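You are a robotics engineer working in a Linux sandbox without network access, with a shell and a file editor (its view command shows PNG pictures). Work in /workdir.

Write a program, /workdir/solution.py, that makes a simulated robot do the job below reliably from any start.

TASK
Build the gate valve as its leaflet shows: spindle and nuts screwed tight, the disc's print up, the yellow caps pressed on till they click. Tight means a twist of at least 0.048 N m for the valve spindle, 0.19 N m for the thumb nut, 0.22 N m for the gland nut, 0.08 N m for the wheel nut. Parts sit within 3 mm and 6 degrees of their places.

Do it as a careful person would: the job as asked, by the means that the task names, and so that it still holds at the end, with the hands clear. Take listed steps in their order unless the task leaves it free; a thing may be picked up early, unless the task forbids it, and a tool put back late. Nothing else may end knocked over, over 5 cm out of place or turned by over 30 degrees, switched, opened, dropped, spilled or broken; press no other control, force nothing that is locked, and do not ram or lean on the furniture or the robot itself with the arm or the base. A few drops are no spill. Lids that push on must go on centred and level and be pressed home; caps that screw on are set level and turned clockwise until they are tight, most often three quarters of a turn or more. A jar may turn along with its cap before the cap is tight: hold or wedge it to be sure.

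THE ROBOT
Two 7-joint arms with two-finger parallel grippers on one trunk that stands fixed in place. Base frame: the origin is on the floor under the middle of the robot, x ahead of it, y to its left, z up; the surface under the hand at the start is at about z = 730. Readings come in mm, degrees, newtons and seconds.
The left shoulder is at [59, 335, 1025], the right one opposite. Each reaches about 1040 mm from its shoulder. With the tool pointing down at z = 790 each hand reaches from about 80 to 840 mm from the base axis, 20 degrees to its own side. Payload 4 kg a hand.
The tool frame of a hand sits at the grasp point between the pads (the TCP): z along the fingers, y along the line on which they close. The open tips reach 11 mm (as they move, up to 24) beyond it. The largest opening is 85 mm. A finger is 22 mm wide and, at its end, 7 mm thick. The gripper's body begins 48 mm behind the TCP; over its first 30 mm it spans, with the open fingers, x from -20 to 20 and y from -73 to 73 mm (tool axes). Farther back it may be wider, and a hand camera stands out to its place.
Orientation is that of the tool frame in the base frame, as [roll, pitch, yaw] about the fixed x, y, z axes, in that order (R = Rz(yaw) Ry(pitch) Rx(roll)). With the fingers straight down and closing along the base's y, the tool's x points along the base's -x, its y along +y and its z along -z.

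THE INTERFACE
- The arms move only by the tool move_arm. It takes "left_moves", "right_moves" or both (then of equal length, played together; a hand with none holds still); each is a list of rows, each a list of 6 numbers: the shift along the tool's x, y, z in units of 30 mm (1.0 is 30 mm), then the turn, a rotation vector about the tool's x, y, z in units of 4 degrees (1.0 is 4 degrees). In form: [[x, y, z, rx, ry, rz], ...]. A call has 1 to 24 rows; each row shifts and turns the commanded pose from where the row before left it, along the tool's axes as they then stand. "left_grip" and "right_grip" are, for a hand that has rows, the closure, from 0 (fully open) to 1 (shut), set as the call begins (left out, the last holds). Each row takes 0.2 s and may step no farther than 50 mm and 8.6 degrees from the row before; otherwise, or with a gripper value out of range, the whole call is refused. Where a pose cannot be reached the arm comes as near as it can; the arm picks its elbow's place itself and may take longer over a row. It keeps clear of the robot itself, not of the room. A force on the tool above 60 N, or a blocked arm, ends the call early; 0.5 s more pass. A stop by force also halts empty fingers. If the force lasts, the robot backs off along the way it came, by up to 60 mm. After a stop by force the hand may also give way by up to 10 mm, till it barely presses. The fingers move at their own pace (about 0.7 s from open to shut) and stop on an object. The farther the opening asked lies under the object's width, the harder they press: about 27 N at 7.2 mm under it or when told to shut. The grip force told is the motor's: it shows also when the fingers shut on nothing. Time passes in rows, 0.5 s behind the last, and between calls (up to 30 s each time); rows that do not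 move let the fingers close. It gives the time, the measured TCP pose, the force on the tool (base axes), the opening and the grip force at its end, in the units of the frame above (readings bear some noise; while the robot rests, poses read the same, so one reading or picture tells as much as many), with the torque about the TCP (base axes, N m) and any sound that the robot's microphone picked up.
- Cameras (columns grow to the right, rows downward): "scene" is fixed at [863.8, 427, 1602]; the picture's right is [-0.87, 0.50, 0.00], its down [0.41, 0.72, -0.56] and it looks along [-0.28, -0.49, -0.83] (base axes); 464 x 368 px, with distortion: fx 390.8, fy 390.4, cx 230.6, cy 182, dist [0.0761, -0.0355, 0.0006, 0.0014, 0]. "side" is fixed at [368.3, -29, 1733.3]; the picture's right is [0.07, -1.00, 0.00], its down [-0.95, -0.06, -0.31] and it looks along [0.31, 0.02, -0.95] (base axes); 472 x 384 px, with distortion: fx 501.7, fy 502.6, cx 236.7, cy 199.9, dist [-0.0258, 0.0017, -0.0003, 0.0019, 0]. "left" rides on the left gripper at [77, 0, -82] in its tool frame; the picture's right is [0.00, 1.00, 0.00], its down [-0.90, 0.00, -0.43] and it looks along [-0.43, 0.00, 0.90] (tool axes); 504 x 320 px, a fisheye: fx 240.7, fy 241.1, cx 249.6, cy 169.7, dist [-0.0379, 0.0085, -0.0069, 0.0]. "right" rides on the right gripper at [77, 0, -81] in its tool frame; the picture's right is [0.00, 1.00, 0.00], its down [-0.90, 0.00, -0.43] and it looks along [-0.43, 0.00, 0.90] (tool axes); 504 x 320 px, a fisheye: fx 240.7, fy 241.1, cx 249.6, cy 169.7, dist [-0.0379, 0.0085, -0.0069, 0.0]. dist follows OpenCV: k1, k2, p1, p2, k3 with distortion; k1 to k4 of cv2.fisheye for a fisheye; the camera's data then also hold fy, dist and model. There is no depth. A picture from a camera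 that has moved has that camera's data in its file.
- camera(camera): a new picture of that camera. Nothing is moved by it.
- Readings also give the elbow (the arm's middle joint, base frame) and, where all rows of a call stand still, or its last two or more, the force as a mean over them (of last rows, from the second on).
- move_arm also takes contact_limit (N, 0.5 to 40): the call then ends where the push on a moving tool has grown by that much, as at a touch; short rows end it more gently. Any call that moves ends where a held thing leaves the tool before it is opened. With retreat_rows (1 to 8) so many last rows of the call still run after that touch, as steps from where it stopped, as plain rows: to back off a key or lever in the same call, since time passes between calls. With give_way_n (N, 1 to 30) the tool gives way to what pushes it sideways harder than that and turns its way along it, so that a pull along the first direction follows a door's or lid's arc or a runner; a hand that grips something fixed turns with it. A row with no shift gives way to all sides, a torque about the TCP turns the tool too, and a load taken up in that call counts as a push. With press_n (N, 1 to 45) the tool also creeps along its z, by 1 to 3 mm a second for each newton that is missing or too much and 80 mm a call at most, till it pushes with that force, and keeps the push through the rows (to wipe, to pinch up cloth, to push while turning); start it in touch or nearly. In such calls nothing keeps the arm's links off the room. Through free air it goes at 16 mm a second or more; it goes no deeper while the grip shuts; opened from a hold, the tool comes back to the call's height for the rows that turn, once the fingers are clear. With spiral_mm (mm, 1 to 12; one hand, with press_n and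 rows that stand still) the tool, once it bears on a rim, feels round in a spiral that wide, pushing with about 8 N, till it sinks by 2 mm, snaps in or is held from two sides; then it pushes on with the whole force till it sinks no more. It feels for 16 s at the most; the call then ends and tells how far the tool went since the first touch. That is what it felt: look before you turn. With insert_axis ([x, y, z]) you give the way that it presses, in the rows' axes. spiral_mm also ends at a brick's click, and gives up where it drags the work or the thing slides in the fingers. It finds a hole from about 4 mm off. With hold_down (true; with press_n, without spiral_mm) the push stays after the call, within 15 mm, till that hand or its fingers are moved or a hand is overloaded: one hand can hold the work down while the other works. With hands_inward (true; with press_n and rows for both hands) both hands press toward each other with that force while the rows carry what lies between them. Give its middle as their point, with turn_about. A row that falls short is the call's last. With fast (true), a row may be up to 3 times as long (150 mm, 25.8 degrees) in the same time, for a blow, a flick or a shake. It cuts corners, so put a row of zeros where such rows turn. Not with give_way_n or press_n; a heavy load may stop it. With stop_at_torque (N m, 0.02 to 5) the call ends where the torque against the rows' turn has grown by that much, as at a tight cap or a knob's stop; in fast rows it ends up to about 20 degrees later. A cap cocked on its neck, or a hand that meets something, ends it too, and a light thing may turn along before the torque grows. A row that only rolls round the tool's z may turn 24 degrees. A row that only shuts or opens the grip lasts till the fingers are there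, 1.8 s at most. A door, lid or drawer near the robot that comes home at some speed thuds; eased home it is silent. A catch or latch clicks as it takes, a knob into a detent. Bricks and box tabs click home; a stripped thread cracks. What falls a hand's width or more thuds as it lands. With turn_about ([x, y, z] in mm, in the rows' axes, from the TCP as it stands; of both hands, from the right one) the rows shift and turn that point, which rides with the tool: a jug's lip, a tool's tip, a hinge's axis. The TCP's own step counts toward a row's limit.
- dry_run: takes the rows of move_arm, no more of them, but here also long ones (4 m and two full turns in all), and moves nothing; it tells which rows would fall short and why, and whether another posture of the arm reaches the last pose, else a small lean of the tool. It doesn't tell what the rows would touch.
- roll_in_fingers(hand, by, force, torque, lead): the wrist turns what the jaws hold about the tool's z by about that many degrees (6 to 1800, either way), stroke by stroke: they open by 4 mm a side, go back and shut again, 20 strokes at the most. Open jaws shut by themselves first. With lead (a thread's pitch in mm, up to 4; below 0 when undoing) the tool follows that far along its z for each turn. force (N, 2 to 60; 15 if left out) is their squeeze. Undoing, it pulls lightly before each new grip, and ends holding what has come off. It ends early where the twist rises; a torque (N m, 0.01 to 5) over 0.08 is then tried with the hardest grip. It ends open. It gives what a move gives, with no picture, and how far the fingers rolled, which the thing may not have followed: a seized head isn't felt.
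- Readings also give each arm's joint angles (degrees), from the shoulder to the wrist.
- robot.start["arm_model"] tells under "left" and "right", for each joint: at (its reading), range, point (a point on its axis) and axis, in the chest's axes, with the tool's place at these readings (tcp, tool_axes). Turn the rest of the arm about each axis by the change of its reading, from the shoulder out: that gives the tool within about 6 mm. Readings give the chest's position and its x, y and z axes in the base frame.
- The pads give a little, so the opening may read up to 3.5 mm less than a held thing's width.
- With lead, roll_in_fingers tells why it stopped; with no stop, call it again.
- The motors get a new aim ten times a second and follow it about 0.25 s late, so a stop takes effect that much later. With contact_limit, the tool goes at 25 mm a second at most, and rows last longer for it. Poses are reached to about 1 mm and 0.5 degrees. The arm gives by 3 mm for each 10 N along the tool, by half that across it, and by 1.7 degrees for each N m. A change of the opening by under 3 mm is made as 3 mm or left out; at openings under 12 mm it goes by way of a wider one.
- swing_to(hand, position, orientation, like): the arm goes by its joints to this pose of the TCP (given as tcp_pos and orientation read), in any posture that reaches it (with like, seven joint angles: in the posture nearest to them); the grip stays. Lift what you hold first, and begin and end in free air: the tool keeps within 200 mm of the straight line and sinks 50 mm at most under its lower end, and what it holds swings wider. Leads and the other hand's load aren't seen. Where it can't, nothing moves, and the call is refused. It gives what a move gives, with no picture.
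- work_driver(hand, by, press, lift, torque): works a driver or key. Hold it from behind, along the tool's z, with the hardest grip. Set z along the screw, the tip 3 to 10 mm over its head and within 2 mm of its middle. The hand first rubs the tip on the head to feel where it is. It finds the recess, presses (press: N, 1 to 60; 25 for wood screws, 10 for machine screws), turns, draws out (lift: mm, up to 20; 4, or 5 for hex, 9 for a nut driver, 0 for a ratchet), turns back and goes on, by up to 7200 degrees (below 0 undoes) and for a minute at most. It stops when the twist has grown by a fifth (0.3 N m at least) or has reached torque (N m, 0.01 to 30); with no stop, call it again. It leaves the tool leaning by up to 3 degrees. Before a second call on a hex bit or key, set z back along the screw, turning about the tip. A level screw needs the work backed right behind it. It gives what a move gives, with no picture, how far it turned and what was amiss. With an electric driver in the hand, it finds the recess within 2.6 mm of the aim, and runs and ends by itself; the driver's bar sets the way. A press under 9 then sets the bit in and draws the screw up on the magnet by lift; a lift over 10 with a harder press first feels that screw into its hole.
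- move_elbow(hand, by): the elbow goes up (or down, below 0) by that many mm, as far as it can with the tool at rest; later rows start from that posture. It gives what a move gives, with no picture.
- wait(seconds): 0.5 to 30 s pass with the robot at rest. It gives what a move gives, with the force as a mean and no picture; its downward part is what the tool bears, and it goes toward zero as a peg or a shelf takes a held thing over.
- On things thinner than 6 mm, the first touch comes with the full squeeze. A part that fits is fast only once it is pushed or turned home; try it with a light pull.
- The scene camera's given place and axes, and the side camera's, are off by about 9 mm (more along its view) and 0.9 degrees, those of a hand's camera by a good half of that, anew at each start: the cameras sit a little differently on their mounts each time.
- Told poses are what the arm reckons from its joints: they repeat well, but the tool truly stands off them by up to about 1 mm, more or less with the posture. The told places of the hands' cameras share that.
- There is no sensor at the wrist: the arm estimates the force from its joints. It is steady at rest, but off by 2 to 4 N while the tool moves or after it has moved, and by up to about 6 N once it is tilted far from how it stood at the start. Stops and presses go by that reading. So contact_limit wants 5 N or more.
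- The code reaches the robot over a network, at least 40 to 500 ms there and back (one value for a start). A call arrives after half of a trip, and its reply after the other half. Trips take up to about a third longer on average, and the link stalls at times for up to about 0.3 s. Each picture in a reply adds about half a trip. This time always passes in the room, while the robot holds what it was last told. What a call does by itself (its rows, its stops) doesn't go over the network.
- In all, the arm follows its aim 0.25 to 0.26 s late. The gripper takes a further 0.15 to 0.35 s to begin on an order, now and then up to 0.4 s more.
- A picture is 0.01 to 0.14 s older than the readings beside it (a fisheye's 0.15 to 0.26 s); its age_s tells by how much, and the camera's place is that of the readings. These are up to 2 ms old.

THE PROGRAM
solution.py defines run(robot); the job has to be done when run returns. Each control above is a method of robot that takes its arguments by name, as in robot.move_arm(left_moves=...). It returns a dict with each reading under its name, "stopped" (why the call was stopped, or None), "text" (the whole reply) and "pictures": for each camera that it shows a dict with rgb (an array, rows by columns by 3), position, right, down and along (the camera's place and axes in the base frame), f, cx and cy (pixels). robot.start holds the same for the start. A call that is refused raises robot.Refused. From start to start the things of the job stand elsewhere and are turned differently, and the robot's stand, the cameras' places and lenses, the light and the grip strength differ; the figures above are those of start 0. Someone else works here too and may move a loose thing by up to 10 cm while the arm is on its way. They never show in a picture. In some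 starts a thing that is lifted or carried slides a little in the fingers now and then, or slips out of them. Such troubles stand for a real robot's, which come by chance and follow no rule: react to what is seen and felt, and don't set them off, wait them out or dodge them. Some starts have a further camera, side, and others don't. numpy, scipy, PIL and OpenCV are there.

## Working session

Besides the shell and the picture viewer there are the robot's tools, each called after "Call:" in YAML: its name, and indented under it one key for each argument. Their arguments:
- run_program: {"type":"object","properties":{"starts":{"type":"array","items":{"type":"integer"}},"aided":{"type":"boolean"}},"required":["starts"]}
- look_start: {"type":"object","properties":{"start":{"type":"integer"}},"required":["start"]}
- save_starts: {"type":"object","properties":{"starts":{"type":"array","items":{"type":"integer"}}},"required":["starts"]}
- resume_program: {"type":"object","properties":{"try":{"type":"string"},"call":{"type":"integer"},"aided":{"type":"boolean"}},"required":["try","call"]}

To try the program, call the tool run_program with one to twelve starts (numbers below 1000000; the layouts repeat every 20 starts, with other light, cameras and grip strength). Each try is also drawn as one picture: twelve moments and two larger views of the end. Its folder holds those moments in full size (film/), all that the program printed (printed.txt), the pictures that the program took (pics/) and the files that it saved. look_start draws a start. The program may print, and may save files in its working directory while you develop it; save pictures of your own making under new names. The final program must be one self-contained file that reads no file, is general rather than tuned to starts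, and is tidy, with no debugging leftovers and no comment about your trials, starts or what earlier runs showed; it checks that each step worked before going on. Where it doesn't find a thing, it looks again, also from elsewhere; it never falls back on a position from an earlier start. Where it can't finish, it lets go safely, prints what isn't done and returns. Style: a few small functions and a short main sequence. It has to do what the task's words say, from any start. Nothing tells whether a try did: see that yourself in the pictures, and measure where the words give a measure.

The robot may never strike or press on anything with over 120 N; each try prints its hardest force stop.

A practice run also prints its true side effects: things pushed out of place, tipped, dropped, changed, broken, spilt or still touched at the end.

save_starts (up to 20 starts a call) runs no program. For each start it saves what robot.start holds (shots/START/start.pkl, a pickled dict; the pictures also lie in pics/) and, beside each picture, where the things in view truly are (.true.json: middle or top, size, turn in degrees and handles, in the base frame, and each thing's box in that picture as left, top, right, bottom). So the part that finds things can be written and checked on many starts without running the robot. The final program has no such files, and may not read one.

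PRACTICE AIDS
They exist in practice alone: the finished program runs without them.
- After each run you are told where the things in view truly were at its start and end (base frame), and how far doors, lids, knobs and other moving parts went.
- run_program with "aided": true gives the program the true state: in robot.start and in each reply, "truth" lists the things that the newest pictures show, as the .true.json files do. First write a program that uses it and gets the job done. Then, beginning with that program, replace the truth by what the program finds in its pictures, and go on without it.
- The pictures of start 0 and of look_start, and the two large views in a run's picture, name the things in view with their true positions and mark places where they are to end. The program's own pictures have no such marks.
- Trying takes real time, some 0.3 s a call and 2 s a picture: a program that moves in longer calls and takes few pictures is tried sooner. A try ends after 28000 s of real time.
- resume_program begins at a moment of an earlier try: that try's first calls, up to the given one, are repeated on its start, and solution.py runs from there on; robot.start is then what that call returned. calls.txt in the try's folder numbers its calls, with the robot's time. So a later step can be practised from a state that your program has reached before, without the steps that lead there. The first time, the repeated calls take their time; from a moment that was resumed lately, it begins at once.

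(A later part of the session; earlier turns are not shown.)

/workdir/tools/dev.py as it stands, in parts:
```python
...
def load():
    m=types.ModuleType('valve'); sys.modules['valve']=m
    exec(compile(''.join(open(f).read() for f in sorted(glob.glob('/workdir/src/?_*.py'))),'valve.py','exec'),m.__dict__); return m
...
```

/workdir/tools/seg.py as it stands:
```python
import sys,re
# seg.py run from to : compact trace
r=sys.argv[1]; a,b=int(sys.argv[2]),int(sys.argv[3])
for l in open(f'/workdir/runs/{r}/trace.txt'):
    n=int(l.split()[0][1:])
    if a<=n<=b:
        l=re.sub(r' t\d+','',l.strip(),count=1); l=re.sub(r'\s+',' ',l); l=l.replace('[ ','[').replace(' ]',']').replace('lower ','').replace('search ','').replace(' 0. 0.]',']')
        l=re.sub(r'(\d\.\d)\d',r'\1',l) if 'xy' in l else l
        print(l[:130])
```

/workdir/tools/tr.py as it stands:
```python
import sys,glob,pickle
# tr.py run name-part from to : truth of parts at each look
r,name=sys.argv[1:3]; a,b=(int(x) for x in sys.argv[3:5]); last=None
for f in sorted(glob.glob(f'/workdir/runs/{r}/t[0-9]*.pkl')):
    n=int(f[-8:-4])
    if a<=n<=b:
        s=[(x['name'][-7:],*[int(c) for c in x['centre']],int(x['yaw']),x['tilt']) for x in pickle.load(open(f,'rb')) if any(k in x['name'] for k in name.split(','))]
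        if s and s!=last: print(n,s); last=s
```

```bash
cd /workdir; python3 tools/seg.py 038_start64 140 380; python3 tools/tr.py 038_start64 gasket,bonnet,spindle 140 380 | grep -v washer | cut -c1-200 | head -40
```

```text
#142 ==== 2 gasket
#146 take_aim v146 d[-0.13 0.26] s0.79
#151 approach v151 d[-0.23 0.38 0. -0.06] s1.00
#156 fetch gasket w58.1 h-98 point[-7.53 0. 16.32] later-90
#158 fit v158 d[0.19 -0.7] s0.16
#158 see_in_hand v158 d[-0.87 3.56 0. 8.02] s0.87
#158 fit v158 d[-0.1 -0.15 -0.34 0.19] s0.84
#165 descend z845.5 (+4.5) xy[-0.1 -0.3] F[-2.9 2. 7.6]
#168 ease_in z841.0 (-0.0) xy[-0.4 -0.0] F[-1.5 3. 5.4]
#169 descend z841.1 (+0.1) xy[-0.3 -0.1] F[-1.8 3.5 4.7]
#170 descend z836.2 (+0.2) xy[-0.4 0.2] F[-0.5 -0.1 5.2]
#173 check_seat v173 d[5.13 -0.15 0. -5.38] s0.44
#173 ==== 3 thrust washer
#186 take_aim v186 d[1.11 -0.31] s0.52
#186 bright_spot v186 d[-0.4 0.2] c85
#191 approach v191 d[-0.44 0.04] s0.98
#196 fetch thrust washer w21.3 h-20 point[-6.59 -0. 21.14] later-27
#198 fit v198 d[0.01 -1.2] s0.86
#204 descend z918.9 (-0.1) xy[0.5 -0.3] F[0. -0.1 -0.4]
#205 descend z857.8 (-0.2) xy[-0.2 -0.4] F[-1.9 0.4 -0.4]
#208 check_seat v208 d[1.26 0.] s0.94
#208 ==== 4 bonnet
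#221 take_aim v221 d[2.62 0.36] s0.45
#223 bright_spot v223 d[-7.6 -0.4] c78
#227 find bonnet [590.53 38.94 730. -5.03]
#232 approach v232 d[-1.02 0.06 0. 0.07] s0.89
#237 fetch bonnet w25.5 h-32 point[-41.59 0. 65.87] later-27
#239 fit v239 d[0.15 -1.32] s0.90
#239 see_in_hand v239 d[0.34 -1.3 0. -0.32] s0.93
#239 fit v239 d[-0.01 -0.02 -0.06 0.01] s0.93
#245 descend z919.5 (+0.5) xy[0. -0.4] F[-0.7 1.8 -7.2]
#246 descend z900.2 (-0.3) xy[0.7 0.3] F[-1.4 1. -4.]
#248 descend z893.1 (+0.6) xy[0.5 -0.4] F[-1.8 -0.2 -5.9]
#249 descend z852.3 (+3.3) xy[-0.0 -0.4] F[-2.1 -1.6 -0.6]
#252 ease_in z850.3 (+2.4) xy[0.7 0.9] F[-1.4 -2.7 -1.3]
#255 ease_in z850.9 (+3.1) xy[1.1 -0.1] F[-3. -0.8 -0.4]
#258 ease_in z852.0 (+4.1) xy[1.7 -1.1] F[-1.2 -0.7 -6.2]
#261 ease_in z850.5 (+2.7) xy[1.5 0.1] F[-1.1 0.4 0.1]
#265 ease_in z850.5 (+2.7) xy[-1.9 0.6] F[-0.1 -0.8 -0.3]
#268 ease_in z851.6 (+3.8) xy[0.6 -0.5] F[2.3 -1. -4.9]
#271 ease_in z850.9 (+3.1) xy[0.0 -0.4] F[0.2 -0.7 -0.2]
#274 ease_in z851.5 (+3.6) xy[1.6 -0.5] F[-1.9 -1.1 -3.8]
#277 ease_in z850.2 (+2.3) xy[0.7 -0.2] F[0.1 -2.5 -0.4]
#280 ease_in z850.6 (+2.7) xy[0.0 0.6] F[-0.4 -1.1 2.2]
#283 ease_in z850.8 (+3.0) xy[1.8 0.5] F[-1.3 -0.6 -4.9]
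#287 ease_in z850.5 (+2.6) xy[-0.4 0.2] F[0.4 0.8 1.5]
#290 ease_in z852.2 (+4.3) xy[0.3 -1.0] F[0.4 -1.2 -2.]
#293 ease_in z851.2 (+3.3) xy[0.8 -0.8] F[-1.4 -1.4 -3.3]
#296 ease_in z850.4 (+2.6) xy[1.2 -0.3] F[-1.1 -0.2 -3.4]
#299 ease_in z850.0 (+2.2) xy[0.7 -0.2] F[-1.2 -0.8 -1.1]
#302 ease_in z850.4 (+2.6) xy[0.6 -0.4] F[-0.3 0.3 -0.4]
#305 ease_in z851.7 (+3.8) xy[1.3 -0.1] F[-1.5 0. -3.7]
#308 ease_in z851.7 (+3.8) xy[0.6 -0.1] F[-0.4 -0.7 -0.1]
#311 ease_in z852.1 (+4.3) xy[0.9 -1.5] F[-0.5 -1.2 -2.8]
#314 ease_in z850.6 (+2.7) xy[1.1 -0.3] F[-0.5 -0.7 1.]
#318 ease_in z850.2 (+2.4) xy[-0.0 0.0] F[2.7 -1.3 0.5]
#318 PRINT the bonnet does not go on; trying again
#323 put_back z730.5 (+1.5) xy[-0.2 0.2] F[-0.9 0.4 -2.2]
#338 take_aim v338 d[0.53 -1.17] s0.46
#340 bright_spot v340 d[-0.6 1.6] c64
#345 approach v345 d[-0.35 1.04 0. -5.95] s0.94
#350 fetch bonnet w25.5 h-38 point[-41.39 0. 65.74] later-27
#352 fit v352 d[-0.48 -0.57] s0.95
#352 see_in_hand v352 d[-0.2 -0.55 0. -0.41] s0.95
#352 fit v352 d[0.02 0.05 0.13 -0.02] s0.95
#358 descend z919.5 (+0.5) xy[0.2 0.2] F[0.6 0.9 -6.5]
#359 descend z900.7 (+0.2) xy[0.9 0.1] F[0.9 -0.3 -5.9]
#361 descend z893.1 (+0.6) xy[-0.0 0.4] F[0.6 -0.1 -4.3]
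#362 descend z852.8 (+3.8) xy[0.6 0.2] F[-1.6 -1.3 -1.4]
#365 ease_in z852.4 (+4.1) xy[0.8 -0.0] F[-0.3 0.4 -0.2]
#368 ease_in z851.9 (+3.6) xy[0.9 0.2] F[0.4 -2.1 -0.8]
#371 ease_in z850.5 (+2.3) xy[1.1 0.0] F[-1.3 -1.1 -1.1]
#374 ease_in z851.0 (+2.8) xy[0.9 -0.6] F[-1.5 -0.8 -7.1]
#377 ease_in z848.1 (-0.1) xy[0.5 0.2] F[1.2 0.4 -4.9]
#378 descend z848.5 (-0.5) xy[0.2 0.6] F[-0.8 -0.1 -6.8]
#380 descend z840.3 (-0.7) xy[0.5 0.1] F[-2.2 -0.3 -7.4]
```

```bash
cd /workdir; cat tools/hand.py tools/sh.py tools/dev.py; sed -n 150,175p runs/038_start64/log.txt | cut -c1-200; python3 - <<'E'
import pickle,glob
for n in (151,158,173,186):
    for x in pickle.load(open(f'/workdir/runs/038_start64/t{n:04d}.pkl','rb')):
        if 'gasket' in x['name']: print(n,x)
E
```

```text
import sys; sys.path.insert(0,'/workdir/tools')
import dev,re,numpy as np; m=dev.load()
# hand.py run:n ... crops about the pinch point
ims=[]
for a in sys.argv[1:]:
    r,n=a.split(':'); v=dev.view(m,f'/workdir/runs/{r}/v{int(n):04d}.pkl')
    p=v.tcp+v.tool_axes@m.pinch_at(20)
    ims.append(dev.overlay(v,[np.array([[*p,1,0,0]])],3,p,int(__import__("os").environ.get("H",45)),text=r[-2:]+' '+n))
dev.save(ims,'m.png',min(7,len(ims)))
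# sh.py run scale half x y z cols n...   crops of saved views about a point
import dev,sys,numpy as np,glob; m=dev.load()
run=sys.argv[1]; s=int(sys.argv[2]); half=int(sys.argv[3]); at=np.array(sys.argv[4:7],float); cols=int(sys.argv[7])
fs=[f'/workdir/runs/{run}/v{int(n):04d}.pkl' for n in sys.argv[8:]] or sorted(glob.glob(f'/workdir/runs/{run}/v*.pkl'))
dev.save([dev.overlay(dev.view(m,f),[],s,at if half else None,half,text=f[-8:-4]) for f in fs],'m.png',cols)
"""development harness: loads the sources, logs calls, keeps pictures and checkpoints"""
import sys,pickle,time,glob,os,types
import numpy as np
def load():
    m=types.ModuleType('valve'); sys.modules['valve']=m
    exec(compile(''.join(open(f).read() for f in sorted(glob.glob('/workdir/src/?_*.py'))),'valve.py','exec'),m.__dict__); return m
np.set_printoptions(suppress=True,precision=2,linewidth=170)
def odd(r): return [l[:230] for l in r['text'].split('\n') if l and not l.startswith(('left','right','chest','time','force stops','stops so far'))]
class Spy:
    def __init__(s,robot,n0=0): s.r=robot; s.start=robot.start; s.Refused=robot.Refused; s.n=n0; s.t=robot.start.get('time_s',0); s.log=open('log.txt','w',buffering=1); s.truth=None
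    def __getattr__(s,k):
        if k.startswith('__'): raise AttributeError(k)
        f=getattr(s.r,k)
        def call(**a):
            try: r=f(**a)
            except s.Refused as e: s.n+=1; print(s.n,'REFUSED',k,str(e)[:200]); raise
            s.n+=1; s.t=r.get('time_s',s.t)
            if 'truth' in r: s.truth=r['truth']
            h=a.get('hand') or ('left' if 'left_moves' in a else 'right')
            if k!='camera':
                g=lambda q,n=1:' '.join(f'{v:.{n}f}' for v in r[h+'_'+q])
                opt={q:(round(v,2) if isinstance(v,float) else v) for q,v in a.items() if q not in('left_moves','right_moves','hand','position','orientation','like','insert_axis')}
                print(s.n,f"t{s.t:.1f}",k,h,len(a.get(h+'_moves',[])),opt,'p',g('tcp_pos'),'o',g('orientation'),'F',g('force'),'T',g('torque',2),'w',r[h+'_gripper_width'],'g',r[h+'_gripper_force'],'q',g('joint angles',0),*odd(r),file=s.log)
            else: print(s.n,'camera',a['camera'],file=s.log)
            return r
        return call
def keep(m,robot):
    """saves every view as v###.pkl"""
    look=m.Arm.look
    def spy(arm):
        v=look(arm); v.n=robot.n; pickle.dump(dict(pic=v.lens,cit=arm.camera_in_tool,w=arm.opening,mount=arm.mount,side=arm.side),open(f'v{robot.n:04d}.pkl','wb')); return v
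    m.Arm.look=spy
def view(m,path,mount=None):
    d=pickle.load(open(path,'rb')); return m.View(d['pic'],d['cit'],d['w'],d['mount'] if mount is None else mount)
def overlay(v,outs,s=2,at=None,half=60,mask=False,text=None):
    import cv2
    im=v.rgb.astype(np.uint8).copy()
    if mask: im[v.clear==0]=im[v.clear==0]//2+np.array([0,0,90],np.uint8)
    im=cv2.resize(im,None,fx=s,fy=s,interpolation=cv2.INTER_CUBIC)
    for o in outs:
        for u in v.project(o[:,:3]): cv2.circle(im,(int((u[0]+.5)*s),int((u[1]+.5)*s)),1,(0,255,0),-1)
    if at is not None:
        u=v.project(np.array([at[:3]],float))[0]; im=cv2.getRectSubPix(im,(2*half*s,2*half*s),(float((u[0]+.5)*s),float((u[1]+.5)*s)))
    if text: cv2.putText(im,text,(2,12),0,0.45,(255,0,255),1)
    return im
def save(ims,name='m.png',cols=None):
    from PIL import Image
    cols=cols or len(ims); h=max(i.shape[0] for i in ims); w=max(i.shape[1] for i in ims); W=np.zeros((h*((len(ims)+cols-1)//cols),w*cols,3),np.uint8)
    for k,i in enumerate(ims): W[(k//cols)*h:(k//cols)*h+i.shape[0],(k%cols)*w:(k%cols)*w+i.shape[1]]=i
    Image.fromarray(W).save('/workdir/view/'+name)
def checkpoint(robot,arms,name):
    rs=[a.robot for a in arms]
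    for a in arms: a.robot=None; a.reply={k:v for k,v in a.reply.items() if k!='pictures'}
    pickle.dump((robot.n,arms),open(f'ck_{name}.pkl','wb'))
    for a,r in zip(arms,rs): a.robot=r
    print(f'== {name}: call {robot.n} t{robot.t:.0f}')
def restore(robot,path):
    n,arms=pickle.load(open('/workdir/runs/'+path,'rb')); robot.n=n
    for a in arms: a.robot=robot
    return arms
def truth(robot,*names):
    r=robot.camera(camera='scene'); print('   truth',[(t['name'][-8:],*[int(c) for c in t['centre']],int(t['yaw']),t['tilt']) for t in r.get('truth',[]) if t['name'] in names and abs(t['centre'][0]-740)<40 and abs(t['centre'][1]+20)<90])
def st(A,tag):
    print(f"{tag} #{A.robot.n} t{A.robot.t:.0f} at{A.at} F{A.force} T{A.torque} w{A.opening}",*odd(A.reply))
150 t374.2 move_arm left 9 {'contact_limit': 15} p 577.8 245.7 808.2 o 179.8 -38.0 -97.8 F -1.1 0.1 4.1 T 0.38 0.04 0.16 w 71.8 g 0.0 q -37 66 -53 82 13 56 94
151 camera left
152 t375.4 move_arm left 1 {} p 577.9 245.9 808.7 o 179.8 -37.9 -97.8 F -1.1 0.1 4.1 T 0.38 0.06 0.17 w 71.8 g 0.2 q -37 66 -53 82 13 56 94
153 t377.7 move_arm left 8 {'contact_limit': 12} p 578.1 245.6 779.1 o 179.7 -37.9 -97.8 F -0.1 -0.5 2.8 T 0.33 0.05 -0.03 w 71.8 g 0.2 q -37 69 -52 82 14 54 95
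154 t379.0 move_arm left 3 {'contact_limit': 9} p 578.2 245.5 774.4 o 179.8 -37.9 -97.8 F -1.2 1.0 2.0 T 0.03 -0.08 0.12 w 71.8 g 0.0 q -37 69 -52 82 14 53 95
155 t380.9 move_arm left 1 {'left_grip': 1.0} p 578.1 245.3 774.5 o -179.8 -38.0 -98.1 F -0.7 0.1 1.5 T 0.13 0.04 0.03 w 58.1 g 40.7 q -37 69 -52 82 14 53 96
156 t382.4 move_arm left 4 {} p 578.0 245.3 789.4 o -179.7 -38.0 -98.1 F 0.2 1.0 -1.2 T -0.10 0.16 0.00 w 58.1 g 40.9 q -37 68 -53 82 13 54 95
157 t386.2 move_arm left 12 {} p 705.5 -15.5 1003.6 o -179.7 -38.0 -90.0 F -1.0 0.5 1.0 T 0.03 -0.15 0.09 w 57.0 g 36.7 q 2 62 -50 36 8 75 66
158 camera left
159 t389.0 move_arm left 1 {} p 726.9 -18.3 1001.5 o -179.7 -38.1 -95.2 F -0.5 -1.6 2.5 T 0.35 -0.02 -0.12 w 57.0 g 37.3 q 12 72 -48 4 10 96 73
161 t390.1 move_arm left 1 {} p 727.5 -18.6 1001.7 o -179.2 -38.2 -95.9 F -2.0 0.8 1.4 T 0.01 -0.21 0.05 w 57.0 g 36.9 q 12 72 -48 3 10 96 74
162 t391.8 move_arm left 4 {} p 728.3 -18.8 870.9 o -179.2 -38.2 -95.9 F -0.1 0.3 1.8 T 0.10 0.11 0.10 w 57.0 g 37.3 q 3 74 -48 31 9 72 78
163 t392.9 move_arm left 1 {} p 741.4 -20.4 866.6 o 179.8 -38.0 -98.1 F -2.8 -0.7 2.2 T 0.28 -0.18 0.21 w 57.0 g 36.9 q 10 81 -47 9 9 87 82
164 t393.8 move_arm left 1 {} p 741.3 -20.3 866.6 o 179.9 -38.0 -98.1 F -1.9 -0.2 1.5 T 0.15 -0.09 0.16 w 57.0 g 37.0 q 10 81 -47 9 9 86 82
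165 t396.1 move_arm left 8 {'contact_limit': 9} p 741.1 -20.2 863.3 o 180.0 -38.1 -98.2 F -2.9 2.0 7.6 T 0.11 -0.10 0.16 w 57.0 g 37.1 q 10 81 -48 11 9 85 82
166 t397.2 move_arm left 1 {} p 739.6 -19.9 865.8 o -179.8 -38.1 -100.1 F -0.1 1.8 1.4 T 0.02 -0.02 -0.04 w 57.0 g 36.4 q 12 84 -47 2 9 92 84
167 t398.2 move_arm left 1 {} p 739.6 -19.9 865.7 o -179.8 -38.1 -100.1 F -1.4 1.2 1.2 T 0.00 -0.20 0.07 w 57.0 g 36.7 q 12 84 -47 2 9 92 84
168 t400.3 move_arm left 7 {'contact_limit': 9} p 740.7 -20.0 858.8 o -179.9 -37.9 -99.9 F -1.5 3.0 5.4 T 0.25 -0.10 0.18 w 57.0 g 36.9 q 13 84 -47 1 9 92 84
169 t401.2 move_arm left 1 {'contact_limit': 9} p 740.8 -20.1 858.9 o -179.9 -38.0 -99.9 F -1.8 3.5 4.7 T 0.22 -0.10 0.18 w 57.0 g 37.0 q 13 84 -47 1 9 91 84
170 t402.7 move_arm left 4 {'contact_limit': 9} p 740.7 -19.7 854.0 o -179.9 -38.0 -100.0 F -0.5 -0.1 5.2 T 0.43 -0.02 -0.08 w 57.0 g 37.4 q 13 85 -47 1 9 91 84
171 t404.1 move_arm left 1 {'left_grip': 0.18} p 740.7 -19.7 853.7 o -179.9 -38.0 -100.0 F 0.3 -0.3 3.3 T 0.30 -0.02 -0.16 w 70.0 g 0.0 q 13 85 -47 1 9 91 84
172 t405.0 move_arm left 2 {} p 740.1 -19.5 862.8 o -179.9 -37.9 -99.9 F 1.0 0.6 3.1 T 0.23 0.11 -0.16 w 69.6 g 0.0 q 13 84 -47 1 9 92 84
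173 camera left
174 t407.1 move_arm left 5 {} p 737.5 -20.2 894.5 o -179.2 -38.1 -100.3 F 0.5 0.7 0.6 T -0.02 0.01 -0.06 w 69.6 g 0.0 q 12 81 -47 4 9 92 82
175 t412.2 swing_to left 0 {} p 740.4 -13.3 1004.4 o -179.8 -38.0 -90.3 F -2.1 -0.4 -0.8 T -0.08 -0.18 0.15 w 70.0 g 0.0 q 14 67 20 12 -56 93 75
176 t413.9 move_arm left 3 {'left_grip': 0.47} p 739.9 -12.8 916.5 o -179.8 -38.0 -90.3 F -2.0 -1.2 0.0 T 0.16 -0.20 0.18 w 44.8 g 0.0 q 18 66 22 31 -58 82 89
151 {'name': 'bonnet gasket', 'centre': [578.0, 241.0, 758.0], 'size': [138.0, 58.0, 3.0], 'yaw': -98.0, 'tilt': 0, 'foot_top_z': [757.0, 760.0]}
158 {'name': 'bonnet gasket', 'centre': [705.0, -16.0, 988.0], 'size': [138.0, 58.0, 3.0], 'yaw': -82.0, 'tilt': 1, 'foot_top_z': [986.0, 990.0]}
173 {'name': 'bonnet gasket', 'centre': [741.0, -22.0, 831.0], 'size': [138.0, 58.0, 3.0], 'yaw': -91.0, 'tilt': 19, 'foot_top_z': [806.0, 856.0]}
186 {'name': 'bonnet gasket', 'centre': [741.0, -22.0, 831.0], 'size': [138.0, 58.0, 3.0], 'yaw': -91.0, 'tilt': 19, 'foot_top_z': [806.0, 856.0]}
```

```bash
cd /workdir; sed -n 870,908p runs/038_start62/log.txt | cut -c1-170; echo; sed -n 895,933p runs/038_start64/log.txt | cut -c1-170;  echo; sed -n 755,789p runs/038_start65/log.txt | cut -c1-170
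```

```text
870 t1730.8 move_arm right 9 {'contact_limit': 9} p 738.5 -27.2 951.2 o 180.0 -38.0 90.0 F 3.7 -0.8 1.3 T -0.03 0.60 0.45 w 33.3 g 39.3 q 4 65 -27 30 -13 78 78
871 t1734.7 move_arm right 17 {'contact_limit': 9} p 738.8 -26.4 907.5 o 179.8 -38.0 90.2 F 2.6 -3.9 5.9 T 0.29 0.73 0.60 w 33.3 g 39.5 q 3 66 -27 36 -13 72 81
872 t1738.1 move_arm right 13 {} p 732.5 -18.0 904.5 o 179.9 -37.9 -14.9 F 5.9 -1.8 -4.6 T 0.29 0.45 -0.12 w 33.3 g 39.0 q 60 59 55 67 -25 42 -36
873 t1739.9 move_arm right 1 {'right_grip': 0.46} p 732.5 -17.9 904.6 o 179.9 -37.9 -14.9 F 4.5 -1.8 -0.1 T 0.42 0.53 0.01 w 46.4 g 0.0 q 60 59 54 67 -25 42 -36
874 t1743.0 move_arm right 13 {} p 738.4 -26.0 904.7 o 179.8 -38.2 90.2 F 3.7 -0.8 -0.7 T 0.19 0.60 0.54 w 46.4 g 0.1 q 1 67 -31 36 -9 71 80
875 t1743.8 move_arm right 1 {} p 738.3 -26.0 904.3 o 179.8 -38.1 90.1 F 4.7 -0.4 -0.8 T 0.15 0.71 0.63 w 46.4 g 0.1 q 1 67 -31 36 -9 71 80
876 t1744.5 move_arm right 1 {} p 738.9 -26.1 904.5 o 179.8 -38.1 90.0 F 3.3 0.0 0.3 T -0.01 0.50 0.50 w 46.4 g 0.1 q 2 67 -31 36 -9 71 80
877 t1748.5 move_arm right 10 {'fast': True, 'right_grip': 1.0} p 733.5 -18.1 904.5 o -179.6 -38.0 -15.5 F 6.9 -2.0 -1.3 T 0.41 0.45 0.06 w 34.6 g 40.3 q 61 61 58 67 -30 
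878 t1752.7 move_arm right 8 {'fast': True, 'right_grip': 0.49} p 738.6 -26.0 904.4 o 179.9 -38.1 90.1 F 3.0 0.0 1.9 T -0.12 0.29 0.48 w 43.5 g 0.1 q -0 68 -39 36 -1 71 7
879 t1756.3 move_arm right 10 {'fast': True, 'right_grip': 1.0} p 732.6 -18.1 905.3 o -179.8 -38.1 -14.9 F 3.4 2.2 0.5 T 0.17 0.48 -0.12 w 33.3 g 39.3 q 60 59 55 68 -26 4
880 t1760.3 move_arm right 8 {'fast': True, 'right_grip': 0.49} p 738.7 -26.8 903.7 o -179.8 -38.1 89.6 F 1.6 -0.9 -0.2 T 0.12 0.31 0.28 w 43.2 g 0.0 q -0 69 -40 36 -0 71
881 t1764.1 move_arm right 10 {'fast': True, 'right_grip': 1.0} p 732.8 -18.0 903.4 o -179.9 -38.1 -14.9 F 5.2 -1.4 -2.5 T 0.41 0.43 -0.02 w 34.6 g 39.9 q 60 59 55 68 -25
882 t1768.1 move_arm right 8 {'fast': True, 'right_grip': 0.49} p 738.8 -26.2 903.5 o 179.8 -37.9 90.4 F 3.5 0.4 1.2 T -0.02 0.53 0.46 w 43.5 g 0.1 q -0 69 -41 35 1 71 77
883 t1771.7 move_arm right 10 {'fast': True, 'right_grip': 1.0} p 732.3 -17.9 903.7 o -179.8 -38.0 -14.9 F 5.2 0.6 -0.8 T 0.25 0.41 -0.05 w 33.3 g 39.8 q 60 59 54 68 -24 
884 t1775.8 move_arm right 8 {'fast': True, 'right_grip': 0.49} p 739.2 -26.7 903.4 o -179.6 -38.0 89.8 F 3.7 -1.2 1.1 T 0.14 0.55 0.49 w 43.5 g 0.0 q -0 69 -41 35 1 72 7
885 t1779.3 move_arm right 10 {'fast': True, 'right_grip': 1.0} p 733.2 -18.0 902.6 o -179.6 -38.3 -15.1 F 7.2 -0.7 -1.0 T 0.45 0.43 0.21 w 34.6 g 39.8 q 60 59 54 68 -25 
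886 t1783.3 move_arm right 8 {'fast': True, 'right_grip': 0.49} p 738.4 -26.9 902.6 o -179.9 -38.1 89.9 F 1.5 0.2 0.7 T -0.06 0.44 0.32 w 43.5 g 0.1 q -1 69 -42 36 2 71 7
887 t1786.8 move_arm right 10 {'fast': True, 'right_grip': 1.0} p 732.4 -17.9 902.5 o 180.0 -38.3 -14.9 F 3.5 1.5 0.2 T 0.25 0.16 -0.02 w 33.3 g 40.0 q 60 59 54 68 -24 40
888 t1790.9 move_arm right 8 {'fast': True, 'right_grip': 0.49} p 738.6 -26.9 902.0 o -180.0 -38.0 89.9 F 3.0 -1.4 2.5 T 0.00 0.58 0.38 w 43.5 g 0.1 q -1 69 -43 36 3 71 7
889 t1794.4 move_arm right 10 {'fast': True, 'right_grip': 1.0} p 732.2 -17.8 900.6 o -179.7 -38.1 -15.3 F 5.0 0.9 -1.9 T 0.13 0.08 -0.08 w 33.6 g 36.7 q 60 59 53 68 -23 
890 t1798.5 move_arm right 8 {'fast': True, 'right_grip': 0.49} p 738.5 -26.3 901.4 o 179.6 -38.1 90.5 F 2.9 -0.6 0.6 T 0.07 0.56 0.45 w 42.9 g 0.1 q -1 69 -44 36 4 71 76
891 t1802.1 move_arm right 10 {'fast': True, 'right_grip': 1.0} p 733.4 -18.3 900.4 o -179.8 -37.8 -15.2 F 5.3 0.5 -2.1 T 0.38 0.12 0.04 w 34.6 g 39.4 q 59 59 52 67 -22 4
892 t1806.5 move_arm right 8 {'fast': True, 'right_grip': 0.49} p 739.0 -26.3 901.3 o -179.9 -37.8 89.9 F 3.0 0.1 1.8 T -0.10 0.52 0.32 w 43.5 g 0.0 q -1 70 -44 35 5 71 7
893 t1810.1 move_arm right 10 {'fast': True, 'right_grip': 1.0} p 732.3 -18.3 901.1 o -179.5 -37.7 -15.1 F 5.2 0.5 -0.6 T 0.44 0.38 0.14 w 33.3 g 39.7 q 59 58 52 68 -22 4
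894 t1814.3 move_arm right 8 {'fast': True, 'right_grip': 0.49} p 738.3 -26.9 900.0 o -179.7 -38.0 89.9 F 3.6 -2.3 0.2 T 0.27 0.54 0.61 w 43.5 g 0.1 q -1 70 -45 35 5 71 7
895 t1817.8 move_arm right 10 {'fast': True, 'right_grip': 1.0} p 732.2 -18.0 901.3 o -179.5 -38.2 -15.4 F 2.4 -1.1 1.1 T 0.71 0.25 0.20 w 34.6 g 39.7 q 59 58 52 68 -22 4
896 t1821.8 move_arm right 8 {'fast': True, 'right_grip': 0.49} p 738.3 -26.1 900.3 o -180.0 -38.1 90.1 F 3.3 -1.0 0.8 T 0.14 0.46 0.51 w 43.2 g 0.0 q -1 70 -46 36 6 71 7
897 t1825.4 move_arm right 10 {'fast': True, 'right_grip': 1.0} p 732.1 -17.9 900.7 o -179.6 -37.9 -15.4 F 4.4 1.5 -2.1 T 0.53 0.15 -0.04 w 33.3 g 39.7 q 58 58 50 68 -19 
898 t1829.4 move_arm right 8 {'fast': True, 'right_grip': 0.49} p 739.1 -27.0 900.7 o 180.0 -38.1 89.9 F 4.6 -1.3 -1.3 T 0.43 0.56 0.58 w 43.5 g 0.1 q -2 70 -48 36 8 71 7
899 t1833.0 move_arm right 10 {'fast': True, 'right_grip': 1.0} p 732.0 -18.1 900.1 o -179.6 -38.0 -15.1 F 4.8 -0.3 1.3 T 0.69 0.58 -0.07 w 34.6 g 39.5 q 58 57 48 68 -17 
900 t1836.7 move_arm right 8 {'fast': True, 'right_grip': 0.49} p 738.1 -26.3 899.6 o -179.8 -38.1 90.1 F 3.1 -1.9 0.1 T 0.22 0.60 0.40 w 43.2 g 0.0 q -2 71 -50 35 10 71 
901 t1840.2 move_arm right 10 {'fast': True, 'right_grip': 1.0} p 732.8 -18.2 898.9 o -179.7 -38.2 -15.1 F 5.7 2.2 -1.3 T 0.27 0.42 0.14 w 33.3 g 39.7 q 58 58 50 68 -18 3
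902 t1844.0 move_arm right 8 {'fast': True, 'right_grip': 0.49} p 739.0 -26.6 899.0 o 179.9 -37.9 90.3 F 3.4 -0.9 0.5 T 0.19 0.43 0.41 w 43.5 g 0.0 q -2 71 -49 35 9 71 74
903 t1847.6 move_arm right 10 {'fast': True, 'right_grip': 1.0} p 730.3 -17.4 900.6 o -179.7 -37.7 -14.6 F -4.7 -3.1 0.3 T 0.44 0.15 0.48 w 34.6 g 40.0 q 57 57 47 68 -16 
904 t1852.4 move_arm right 8 {'fast': True, 'right_grip': 0.49} p 738.8 -26.2 898.6 o -179.9 -37.9 89.8 F 3.0 -0.1 -0.1 T 0.12 0.55 0.47 w 43.2 g 0.1 q -2 70 -48 36 8 71 
905 t1856.0 move_arm right 10 {'fast': True, 'right_grip': 1.0} p 742.0 -20.9 912.1 o -179.1 -39.6 -15.8 F 17.3 -0.8 10.0 T 0.09 0.09 -0.12 w 9.6 g 39.6 q 58 58 50 67 -17
906 t1860.5 move_arm right 8 {'fast': True, 'right_grip': 0.49} p 738.7 -26.9 899.8 o 179.8 -38.0 90.3 F 3.6 -0.3 0.0 T 0.14 0.57 0.54 w 43.2 g 0.2 q -2 71 -49 36 10 71 7
907 t1861.7 move_arm right 1 {'right_grip': 0.35} p 738.8 -27.0 899.7 o 179.8 -38.0 90.3 F 3.7 -0.3 0.2 T 0.11 0.60 0.55 w 55.0 g 0.0 q -2 71 -49 36 10 71 74
908 t1862.8 move_arm right 3 {} p 739.0 -27.4 1001.7 o 179.7 -37.9 90.3 F 3.8 -1.4 0.2 T 0.22 0.61 0.47 w 55.0 g 0.1 q 3 67 -48 20 8 86 71

896 t1904.0 move_arm right 9 {'contact_limit': 9} p 739.9 -25.8 951.4 o -179.9 -38.1 89.9 F 0.7 -0.2 -6.2 T 0.58 -0.10 0.03 w 34.3 g 40.7 q 6 64 -16 30 -23 79 81
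897 t1908.1 move_arm right 17 {'contact_limit': 9} p 739.6 -26.2 904.5 o -180.0 -38.1 90.0 F -1.0 1.1 -2.6 T 0.50 -0.14 0.06 w 34.3 g 41.1 q 5 66 -16 35 -23 73 85
898 t1911.5 move_arm right 13 {} p 733.6 -18.3 904.1 o 179.9 -38.3 -15.2 F 1.7 2.1 -3.2 T -0.10 -0.37 -0.31 w 34.3 g 41.0 q 62 62 61 67 -33 43 -31
899 t1912.8 move_arm right 1 {'right_grip': 0.46} p 732.9 -17.2 905.2 o 180.0 -38.3 -14.7 F -1.6 -0.1 -0.6 T -0.07 -0.47 -0.20 w 46.5 g 0.1 q 62 62 61 67 -33 43 -31
900 t1916.1 move_arm right 13 {} p 739.5 -26.4 905.9 o 179.6 -38.0 90.3 F 1.3 -0.5 -6.5 T 0.72 -0.07 -0.05 w 46.5 g 0.0 q 2 67 -30 36 -10 72 80
901 t1917.0 move_arm right 1 {} p 740.2 -27.0 905.3 o 179.7 -38.0 90.1 F 1.4 -0.7 -6.5 T 0.69 0.01 0.00 w 46.5 g 0.0 q 2 67 -30 36 -10 72 80
902 t1917.9 move_arm right 1 {} p 740.1 -26.9 905.3 o 179.7 -38.0 90.1 F 1.5 -0.7 -6.5 T 0.69 0.03 0.01 w 46.5 g 0.1 q 2 67 -30 36 -10 72 80
903 t1922.2 move_arm right 10 {'fast': True, 'right_grip': 1.0} p 733.6 -18.4 905.0 o -180.0 -37.8 -14.7 F -0.4 0.1 -1.0 T -0.07 -0.19 -0.25 w 33.2 g 40.1 q 61 61 59 67 -
904 t1926.6 move_arm right 8 {'fast': True, 'right_grip': 0.49} p 740.9 -26.0 904.8 o 179.8 -37.9 90.4 F 4.1 0.2 -4.7 T 0.43 0.30 0.25 w 43.8 g 0.1 q 1 69 -38 34 -2 72 78
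905 t1930.3 move_arm right 10 {'fast': True, 'right_grip': 1.0} p 733.8 -18.5 904.3 o -179.7 -37.7 -15.5 F -1.4 -0.3 0.9 T -0.12 -0.14 -0.38 w 34.3 g 40.9 q 60 60 57 67 -
906 t1934.5 move_arm right 8 {'fast': True, 'right_grip': 0.49} p 740.2 -25.7 903.3 o -179.6 -38.0 90.0 F 0.9 0.2 -6.5 T 0.47 -0.08 -0.04 w 43.8 g 0.1 q 1 68 -34 34 -6 73
907 t1938.3 move_arm right 10 {'fast': True, 'right_grip': 1.0} p 733.5 -18.3 904.3 o -179.6 -37.6 -15.4 F -2.5 0.0 0.0 T -0.01 -0.30 -0.25 w 33.2 g 41.1 q 61 62 61 67 -3
908 t1942.4 move_arm right 8 {'fast': True, 'right_grip': 0.49} p 741.5 -26.5 903.5 o -179.9 -38.1 89.7 F 2.8 0.0 -3.4 T 0.16 0.20 0.16 w 43.8 g 0.1 q 1 68 -36 35 -4 72 7
909 t1946.2 move_arm right 11 {'fast': True, 'right_grip': 1.0} p 733.2 -18.1 904.1 o -180.0 -37.8 -14.8 F -4.5 -2.6 2.1 T 0.18 -0.17 -0.20 w 34.3 g 40.8 q 59 59 54 67 -2
910 t1950.8 move_arm right 8 {'fast': True, 'right_grip': 0.49} p 740.9 -25.6 903.3 o 179.8 -38.1 90.2 F 3.3 -0.6 -6.2 T 0.63 0.09 0.24 w 43.0 g 0.0 q -1 70 -44 34 4 72 7
911 t1954.5 move_arm right 10 {'fast': True, 'right_grip': 1.0} p 733.2 -18.4 902.9 o 180.0 -37.6 -15.0 F 0.0 -0.3 0.6 T -0.02 -0.05 -0.21 w 33.2 g 40.3 q 59 59 53 67 -23
912 t1958.7 move_arm right 8 {'fast': True, 'right_grip': 0.49} p 740.4 -26.1 902.7 o -179.9 -37.9 89.9 F 2.5 -0.8 -5.6 T 0.41 0.14 0.19 w 43.8 g 0.0 q -0 70 -42 34 3 72 
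913 t1962.4 move_arm right 11 {'fast': True, 'right_grip': 1.0} p 733.4 -18.3 902.4 o -179.8 -37.8 -15.1 F -2.5 -2.6 0.4 T 0.12 -0.09 -0.08 w 34.3 g 41.7 q 58 58 49 67 -1
914 t1966.5 move_arm right 8 {'fast': True, 'right_grip': 0.49} p 741.2 -26.3 902.4 o -179.9 -38.0 89.8 F 1.8 0.2 -3.5 T 0.17 0.11 0.10 w 43.8 g 0.1 q -1 71 -48 34 9 72 7
915 t1970.2 move_arm right 11 {'fast': True, 'right_grip': 1.0} p 733.7 -18.6 902.2 o -179.6 -37.7 -15.0 F -2.3 -1.8 1.3 T 0.18 -0.22 -0.22 w 33.2 g 40.6 q 57 57 48 67 -1
916 t1974.8 move_arm right 8 {'fast': True, 'right_grip': 0.49} p 740.5 -25.4 900.7 o -180.0 -38.1 90.1 F 0.8 -0.8 -6.6 T 0.69 -0.13 -0.01 w 43.8 g 0.0 q -2 71 -50 35 10 
917 t1978.5 move_arm right 11 {'fast': True, 'right_grip': 1.0} p 733.8 -18.2 901.5 o -179.7 -38.2 -15.2 F -3.1 0.3 -0.2 T -0.08 -0.28 -0.38 w 34.3 g 41.1 q 57 57 46 67 -
918 t1983.1 move_arm right 8 {'fast': True, 'right_grip': 0.49} p 740.9 -25.7 901.0 o 179.7 -38.0 90.4 F 0.5 -0.9 -5.1 T 0.46 -0.06 -0.12 w 43.0 g 0.1 q -2 72 -52 34 12 7
919 t1986.8 move_arm right 11 {'fast': True, 'right_grip': 1.0} p 734.4 -18.6 900.9 o -179.8 -37.6 -15.4 F -3.9 0.9 -0.2 T 0.08 -0.41 -0.32 w 33.2 g 41.4 q 57 57 47 66 -1
920 t1991.0 move_arm right 8 {'fast': True, 'right_grip': 0.49} p 740.9 -26.2 901.0 o -179.8 -38.1 90.1 F -0.8 -0.5 -6.1 T 0.53 -0.20 -0.26 w 43.8 g 0.0 q -1 71 -47 34 8 
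921 t1994.6 move_arm right 11 {'fast': True, 'right_grip': 1.0} p 734.0 -18.3 900.6 o -179.9 -37.8 -15.4 F -2.6 -1.4 1.1 T -0.18 -0.25 -0.30 w 34.3 g 40.5 q 58 58 50 67 -
922 t1998.8 move_arm right 8 {'fast': True, 'right_grip': 0.49} p 741.8 -25.0 899.8 o -179.8 -37.9 89.8 F 1.3 -0.5 -5.3 T 0.33 -0.05 0.08 w 43.0 g 0.1 q -1 71 -48 34 8 72
923 t2002.5 move_arm right 11 {'fast': True, 'right_grip': 1.0} p 734.0 -18.4 900.4 o -179.6 -37.8 -15.3 F -3.6 -0.8 1.2 T 0.08 -0.28 -0.25 w 33.2 g 40.6 q 58 58 50 67 -1
924 t2006.6 move_arm right 8 {'fast': True, 'right_grip': 0.49} p 740.3 -26.1 899.6 o 179.5 -37.9 90.3 F 1.4 0.1 -5.9 T 0.45 0.05 0.02 w 43.8 g 0.0 q -2 70 -48 36 8 71 74
925 t2010.4 move_arm right 11 {'fast': True, 'right_grip': 1.0} p 734.1 -18.4 900.5 o -179.8 -37.8 -15.1 F -3.3 -0.5 0.0 T -0.32 -0.46 -0.27 w 34.3 g 40.7 q 58 58 49 67 -
926 t2014.6 move_arm right 8 {'fast': True, 'right_grip': 0.49} p 741.4 -25.3 900.0 o -179.8 -38.0 89.7 F 0.1 -0.3 -5.4 T 0.43 -0.09 -0.05 w 43.0 g 0.0 q -1 71 -48 34 9 7
927 t2018.4 move_arm right 11 {'fast': True, 'right_grip': 1.0} p 734.6 -18.4 899.0 o 179.9 -38.2 -13.7 F 1.0 0.2 -0.7 T -0.50 -0.50 0.32 w 33.9 g 41.0 q 57 57 47 68 -16 
928 t2022.5 move_arm right 8 {'fast': True, 'right_grip': 0.49} p 740.8 -25.7 898.6 o 179.9 -37.9 90.3 F 1.5 -1.0 -6.1 T 0.56 -0.02 0.01 w 42.7 g 0.1 q -2 71 -50 34 10 72
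929 t2026.2 move_arm right 11 {'fast': True, 'right_grip': 1.0} p 742.3 -20.7 902.3 o -179.4 -38.8 -14.5 F 12.9 1.2 -0.1 T -0.33 -0.56 -0.03 w 32.9 g 40.6 q 56 57 46 67 -
930 t2031.0 move_arm right 8 {'fast': True, 'right_grip': 0.49} p 740.4 -25.8 899.3 o -179.7 -38.1 89.9 F 0.7 -0.4 -5.6 T 0.50 -0.15 0.03 w 43.8 g 0.1 q -1 71 -49 34 9 72
931 t2034.7 move_arm right 11 {'fast': True, 'right_grip': 1.0} p 744.5 -21.7 903.4 o -178.9 -39.5 -16.0 F 15.5 2.9 -0.9 T -0.21 -0.64 -0.48 w 31.1 g 41.0 q 57 58 48 67 -
932 t2037.0 move_arm right 8 {'fast': True, 'right_grip': 0.49} p 750.9 -22.5 909.7 o -177.2 -40.5 -16.5 F 0.5 2.9 -0.2 T -0.43 -0.28 -0.56 w 42.7 g 0.0 q 56 57 48 68 -16
933 t2038.3 move_arm right 1 {'right_grip': 0.36} p 750.9 -22.5 909.6 o -177.2 -40.5 -16.5 F 0.5 2.9 -0.2 T -0.44 -0.29 -0.56 w 54.9 g 0.0 q 56 57 48 68 -16 36 -41
934 t2039.6 move_arm right 3 {} p 733.8 -18.4 990.6 o -177.3 -40.5 -16.4 F 0.7 0.6 -0.2 T -0.25 -0.13 -0.45 w 54.9 g 0.1 q 58 51 50 65 -13 44 -41

755 t1623.0 move_arm right 1 {'right_grip': 0.46} p 732.6 -17.2 905.8 o 179.9 -38.0 -14.9 F 0.8 -1.7 -0.1 T 0.27 0.09 0.27 w 46.1 g 0.0 q 60 60 55 67 -25 42 -35
756 t1626.5 move_arm right 13 {} p 738.5 -27.6 906.7 o -179.8 -38.1 89.6 F -0.4 0.7 0.5 T -0.03 0.05 0.03 w 46.1 g 0.1 q 3 66 -26 36 -14 72 81
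757 t1627.3 move_arm right 1 {} p 738.8 -27.6 905.8 o -179.8 -38.1 89.5 F -0.5 0.5 0.8 T -0.05 -0.04 0.02 w 46.1 g 0.1 q 3 66 -26 36 -14 72 81
758 t1628.1 move_arm right 1 {} p 740.0 -26.9 905.3 o 179.7 -37.8 90.3 F -0.3 0.7 0.5 T 0.01 -0.08 0.05 w 46.1 g 0.1 q 3 67 -26 35 -14 72 82
759 t1632.3 move_arm right 10 {'fast': True, 'right_grip': 1.0} p 733.4 -18.2 904.8 o 180.0 -38.0 -15.1 F 3.7 1.6 0.4 T 0.12 0.16 0.20 w 33.3 g 40.3 q 62 62 63 67 -35 44 
760 t1636.6 move_arm right 8 {'fast': True, 'right_grip': 0.49} p 739.9 -26.5 905.1 o -179.9 -38.0 90.1 F 0.0 0.6 0.8 T -0.10 -0.03 0.18 w 43.5 g 0.0 q 2 67 -30 35 -10 72
761 t1640.2 move_arm right 10 {'fast': True, 'right_grip': 1.0} p 733.0 -18.4 903.8 o -179.9 -38.1 -15.0 F 2.3 -0.2 0.2 T 0.39 0.00 0.35 w 34.4 g 40.8 q 62 61 60 68 -32 4
762 t1644.3 move_arm right 8 {'fast': True, 'right_grip': 0.49} p 739.2 -27.1 904.0 o 179.9 -38.0 90.0 F 0.4 0.7 2.4 T -0.16 0.16 0.13 w 43.2 g 0.0 q 0 68 -38 35 -2 71 78
763 t1647.9 move_arm right 11 {'fast': True, 'right_grip': 1.0} p 732.2 -18.0 903.6 o -179.9 -37.7 -15.2 F -1.9 -1.6 1.9 T 0.20 0.34 0.28 w 33.3 g 40.9 q 59 59 54 67 -24 
764 t1652.0 move_arm right 8 {'fast': True, 'right_grip': 0.49} p 740.0 -26.2 903.1 o 179.9 -38.0 90.3 F 0.5 0.6 1.4 T 0.05 0.14 0.15 w 43.5 g 0.0 q -0 70 -42 35 2 72 76
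765 t1655.7 move_arm right 11 {'fast': True, 'right_grip': 1.0} p 733.3 -18.4 902.5 o 179.9 -37.9 -15.0 F 0.6 -0.9 -0.7 T 0.25 -0.07 0.16 w 34.4 g 40.9 q 58 58 50 67 -18 
766 t1660.1 move_arm right 8 {'fast': True, 'right_grip': 0.49} p 740.0 -26.0 902.8 o -180.0 -37.9 89.8 F 0.2 0.4 0.5 T 0.01 0.03 0.19 w 43.2 g 0.0 q -1 70 -47 35 8 71 74
767 t1663.7 move_arm right 11 {'fast': True, 'right_grip': 1.0} p 732.4 -18.0 902.5 o -179.8 -37.7 -15.0 F 0.3 -0.9 0.3 T 0.32 0.25 0.23 w 33.3 g 41.1 q 58 58 50 67 -19 4
768 t1667.8 move_arm right 8 {'fast': True, 'right_grip': 0.49} p 740.0 -26.1 902.2 o 179.8 -38.0 90.3 F 0.3 0.5 1.4 T 0.09 -0.07 0.14 w 43.5 g 0.2 q -1 70 -48 35 8 72 74
769 t1671.4 move_arm right 11 {'fast': True, 'right_grip': 1.0} p 732.5 -18.0 902.6 o -179.8 -37.7 -15.0 F -0.8 0.3 0.5 T 0.20 0.01 -0.02 w 34.4 g 40.8 q 58 58 49 67 -18 
770 t1675.5 move_arm right 8 {'fast': True, 'right_grip': 0.49} p 739.4 -26.0 901.8 o -179.9 -37.8 90.0 F -0.4 0.9 0.6 T -0.13 -0.06 0.02 w 43.5 g 0.0 q -1 71 -48 35 8 72
771 t1679.1 move_arm right 11 {'fast': True, 'right_grip': 1.0} p 732.7 -18.2 903.1 o -179.6 -37.6 -15.1 F -3.0 -1.1 2.4 T 0.42 0.18 0.24 w 33.3 g 40.6 q 58 58 49 67 -18 
772 t1683.2 move_arm right 8 {'fast': True, 'right_grip': 0.49} p 740.2 -26.1 902.2 o -179.8 -38.1 89.9 F -0.5 0.9 0.4 T -0.14 -0.01 -0.05 w 43.2 g 0.1 q -1 71 -48 34 8 7
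773 t1686.8 move_arm right 11 {'fast': True, 'right_grip': 1.0} p 733.3 -18.3 900.9 o -179.7 -38.1 -15.3 F -1.0 -1.1 0.8 T 0.33 0.09 0.41 w 34.4 g 40.9 q 58 58 50 67 -19 
774 t1690.7 move_arm right 8 {'fast': True, 'right_grip': 0.49} p 740.0 -25.6 901.4 o 179.9 -38.1 90.3 F -1.4 0.0 1.0 T 0.02 -0.15 0.07 w 43.5 g 0.0 q -1 71 -48 35 8 72 7
775 t1694.2 move_arm right 11 {'fast': True, 'right_grip': 1.0} p 732.9 -18.1 899.8 o -179.8 -37.7 -15.3 F 0.3 -1.3 0.8 T 0.36 0.09 0.19 w 33.3 g 41.2 q 58 58 49 67 -18 4
776 t1698.3 move_arm right 8 {'fast': True, 'right_grip': 0.49} p 739.4 -26.0 899.8 o 179.9 -37.9 89.9 F -1.2 -0.3 2.1 T -0.10 -0.20 0.02 w 43.5 g 0.0 q -2 70 -48 36 9 71
777 t1701.9 move_arm right 11 {'fast': True, 'right_grip': 1.0} p 732.4 -18.0 900.2 o -179.8 -37.7 -14.9 F -2.3 -0.7 1.2 T 0.40 0.13 0.17 w 34.4 g 40.7 q 57 57 48 67 -16 
778 t1706.0 move_arm right 8 {'fast': True, 'right_grip': 0.49} p 740.1 -26.1 901.0 o -179.8 -38.0 89.8 F 0.0 1.4 1.0 T -0.03 0.05 0.09 w 43.5 g 0.0 q -2 71 -50 35 10 72 
779 t1709.6 move_arm right 11 {'fast': True, 'right_grip': 1.0} p 732.2 -17.9 898.7 o -179.6 -37.7 -15.2 F -2.1 -0.4 0.7 T 0.41 0.24 0.24 w 33.3 g 40.8 q 57 57 46 68 -14 
780 t1713.7 move_arm right 8 {'fast': True, 'right_grip': 0.49} p 739.5 -25.7 899.3 o 179.9 -38.0 90.2 F 0.2 1.1 1.0 T 0.03 0.13 0.07 w 43.5 g 0.0 q -2 71 -48 35 9 71 74
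781 t1717.3 move_arm right 11 {'fast': True, 'right_grip': 1.0} p 732.4 -18.0 898.5 o -179.7 -38.0 -15.0 F -3.2 -2.6 0.3 T 0.44 0.02 0.37 w 34.4 g 40.9 q 57 57 48 68 -16 
782 t1721.4 move_arm right 8 {'fast': True, 'right_grip': 0.49} p 740.0 -26.1 899.0 o 179.8 -38.1 90.3 F -0.6 1.3 1.0 T 0.07 -0.19 -0.12 w 43.2 g 0.0 q -1 71 -47 35 7 71 
783 t1725.0 move_arm right 11 {'fast': True, 'right_grip': 1.0} p 733.3 -18.1 900.1 o 179.8 -38.0 -14.4 F -0.3 0.2 1.3 T 0.03 0.10 0.64 w 33.9 g 40.6 q 58 58 50 67 -19 40
784 t1729.0 move_arm right 8 {'fast': True, 'right_grip': 0.49} p 740.1 -27.1 899.3 o -179.9 -37.9 89.9 F -0.7 1.1 1.2 T -0.18 -0.01 0.03 w 43.2 g 0.0 q -2 71 -48 35 8 71
785 t1732.7 move_arm right 11 {'fast': True, 'right_grip': 1.0} p 740.6 -20.1 903.2 o -179.3 -39.2 -15.2 F 14.4 0.1 1.6 T 0.17 -0.14 0.35 w 32.8 g 35.0 q 58 58 51 68 -20 
786 t1737.2 move_arm right 8 {'fast': True, 'right_grip': 0.49} p 739.5 -26.3 899.0 o -179.9 -38.1 89.8 F 0.3 0.8 1.6 T -0.20 0.10 0.30 w 42.9 g 0.0 q -2 71 -47 35 7 71 7
787 t1740.8 move_arm right 11 {'fast': True, 'right_grip': 1.0} p 745.1 -22.1 912.4 o -178.4 -39.6 -15.8 F 18.9 -0.4 10.2 T 0.14 -0.06 0.19 w 8.0 g 40.6 q 58 58 51 67 -20
788 t1745.5 move_arm right 8 {'fast': True, 'right_grip': 0.49} p 739.2 -26.2 898.6 o -180.0 -37.9 90.0 F 0.4 1.1 1.6 T -0.06 0.14 0.17 w 43.5 g 0.0 q -1 70 -46 36 7 71 7
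789 t1746.7 move_arm right 1 {'right_grip': 0.35} p 739.2 -26.1 898.5 o -180.0 -37.9 89.9 F 0.4 0.9 1.7 T -0.05 0.14 0.17 w 55.7 g 0.0 q -1 70 -46 36 7 71 74
```

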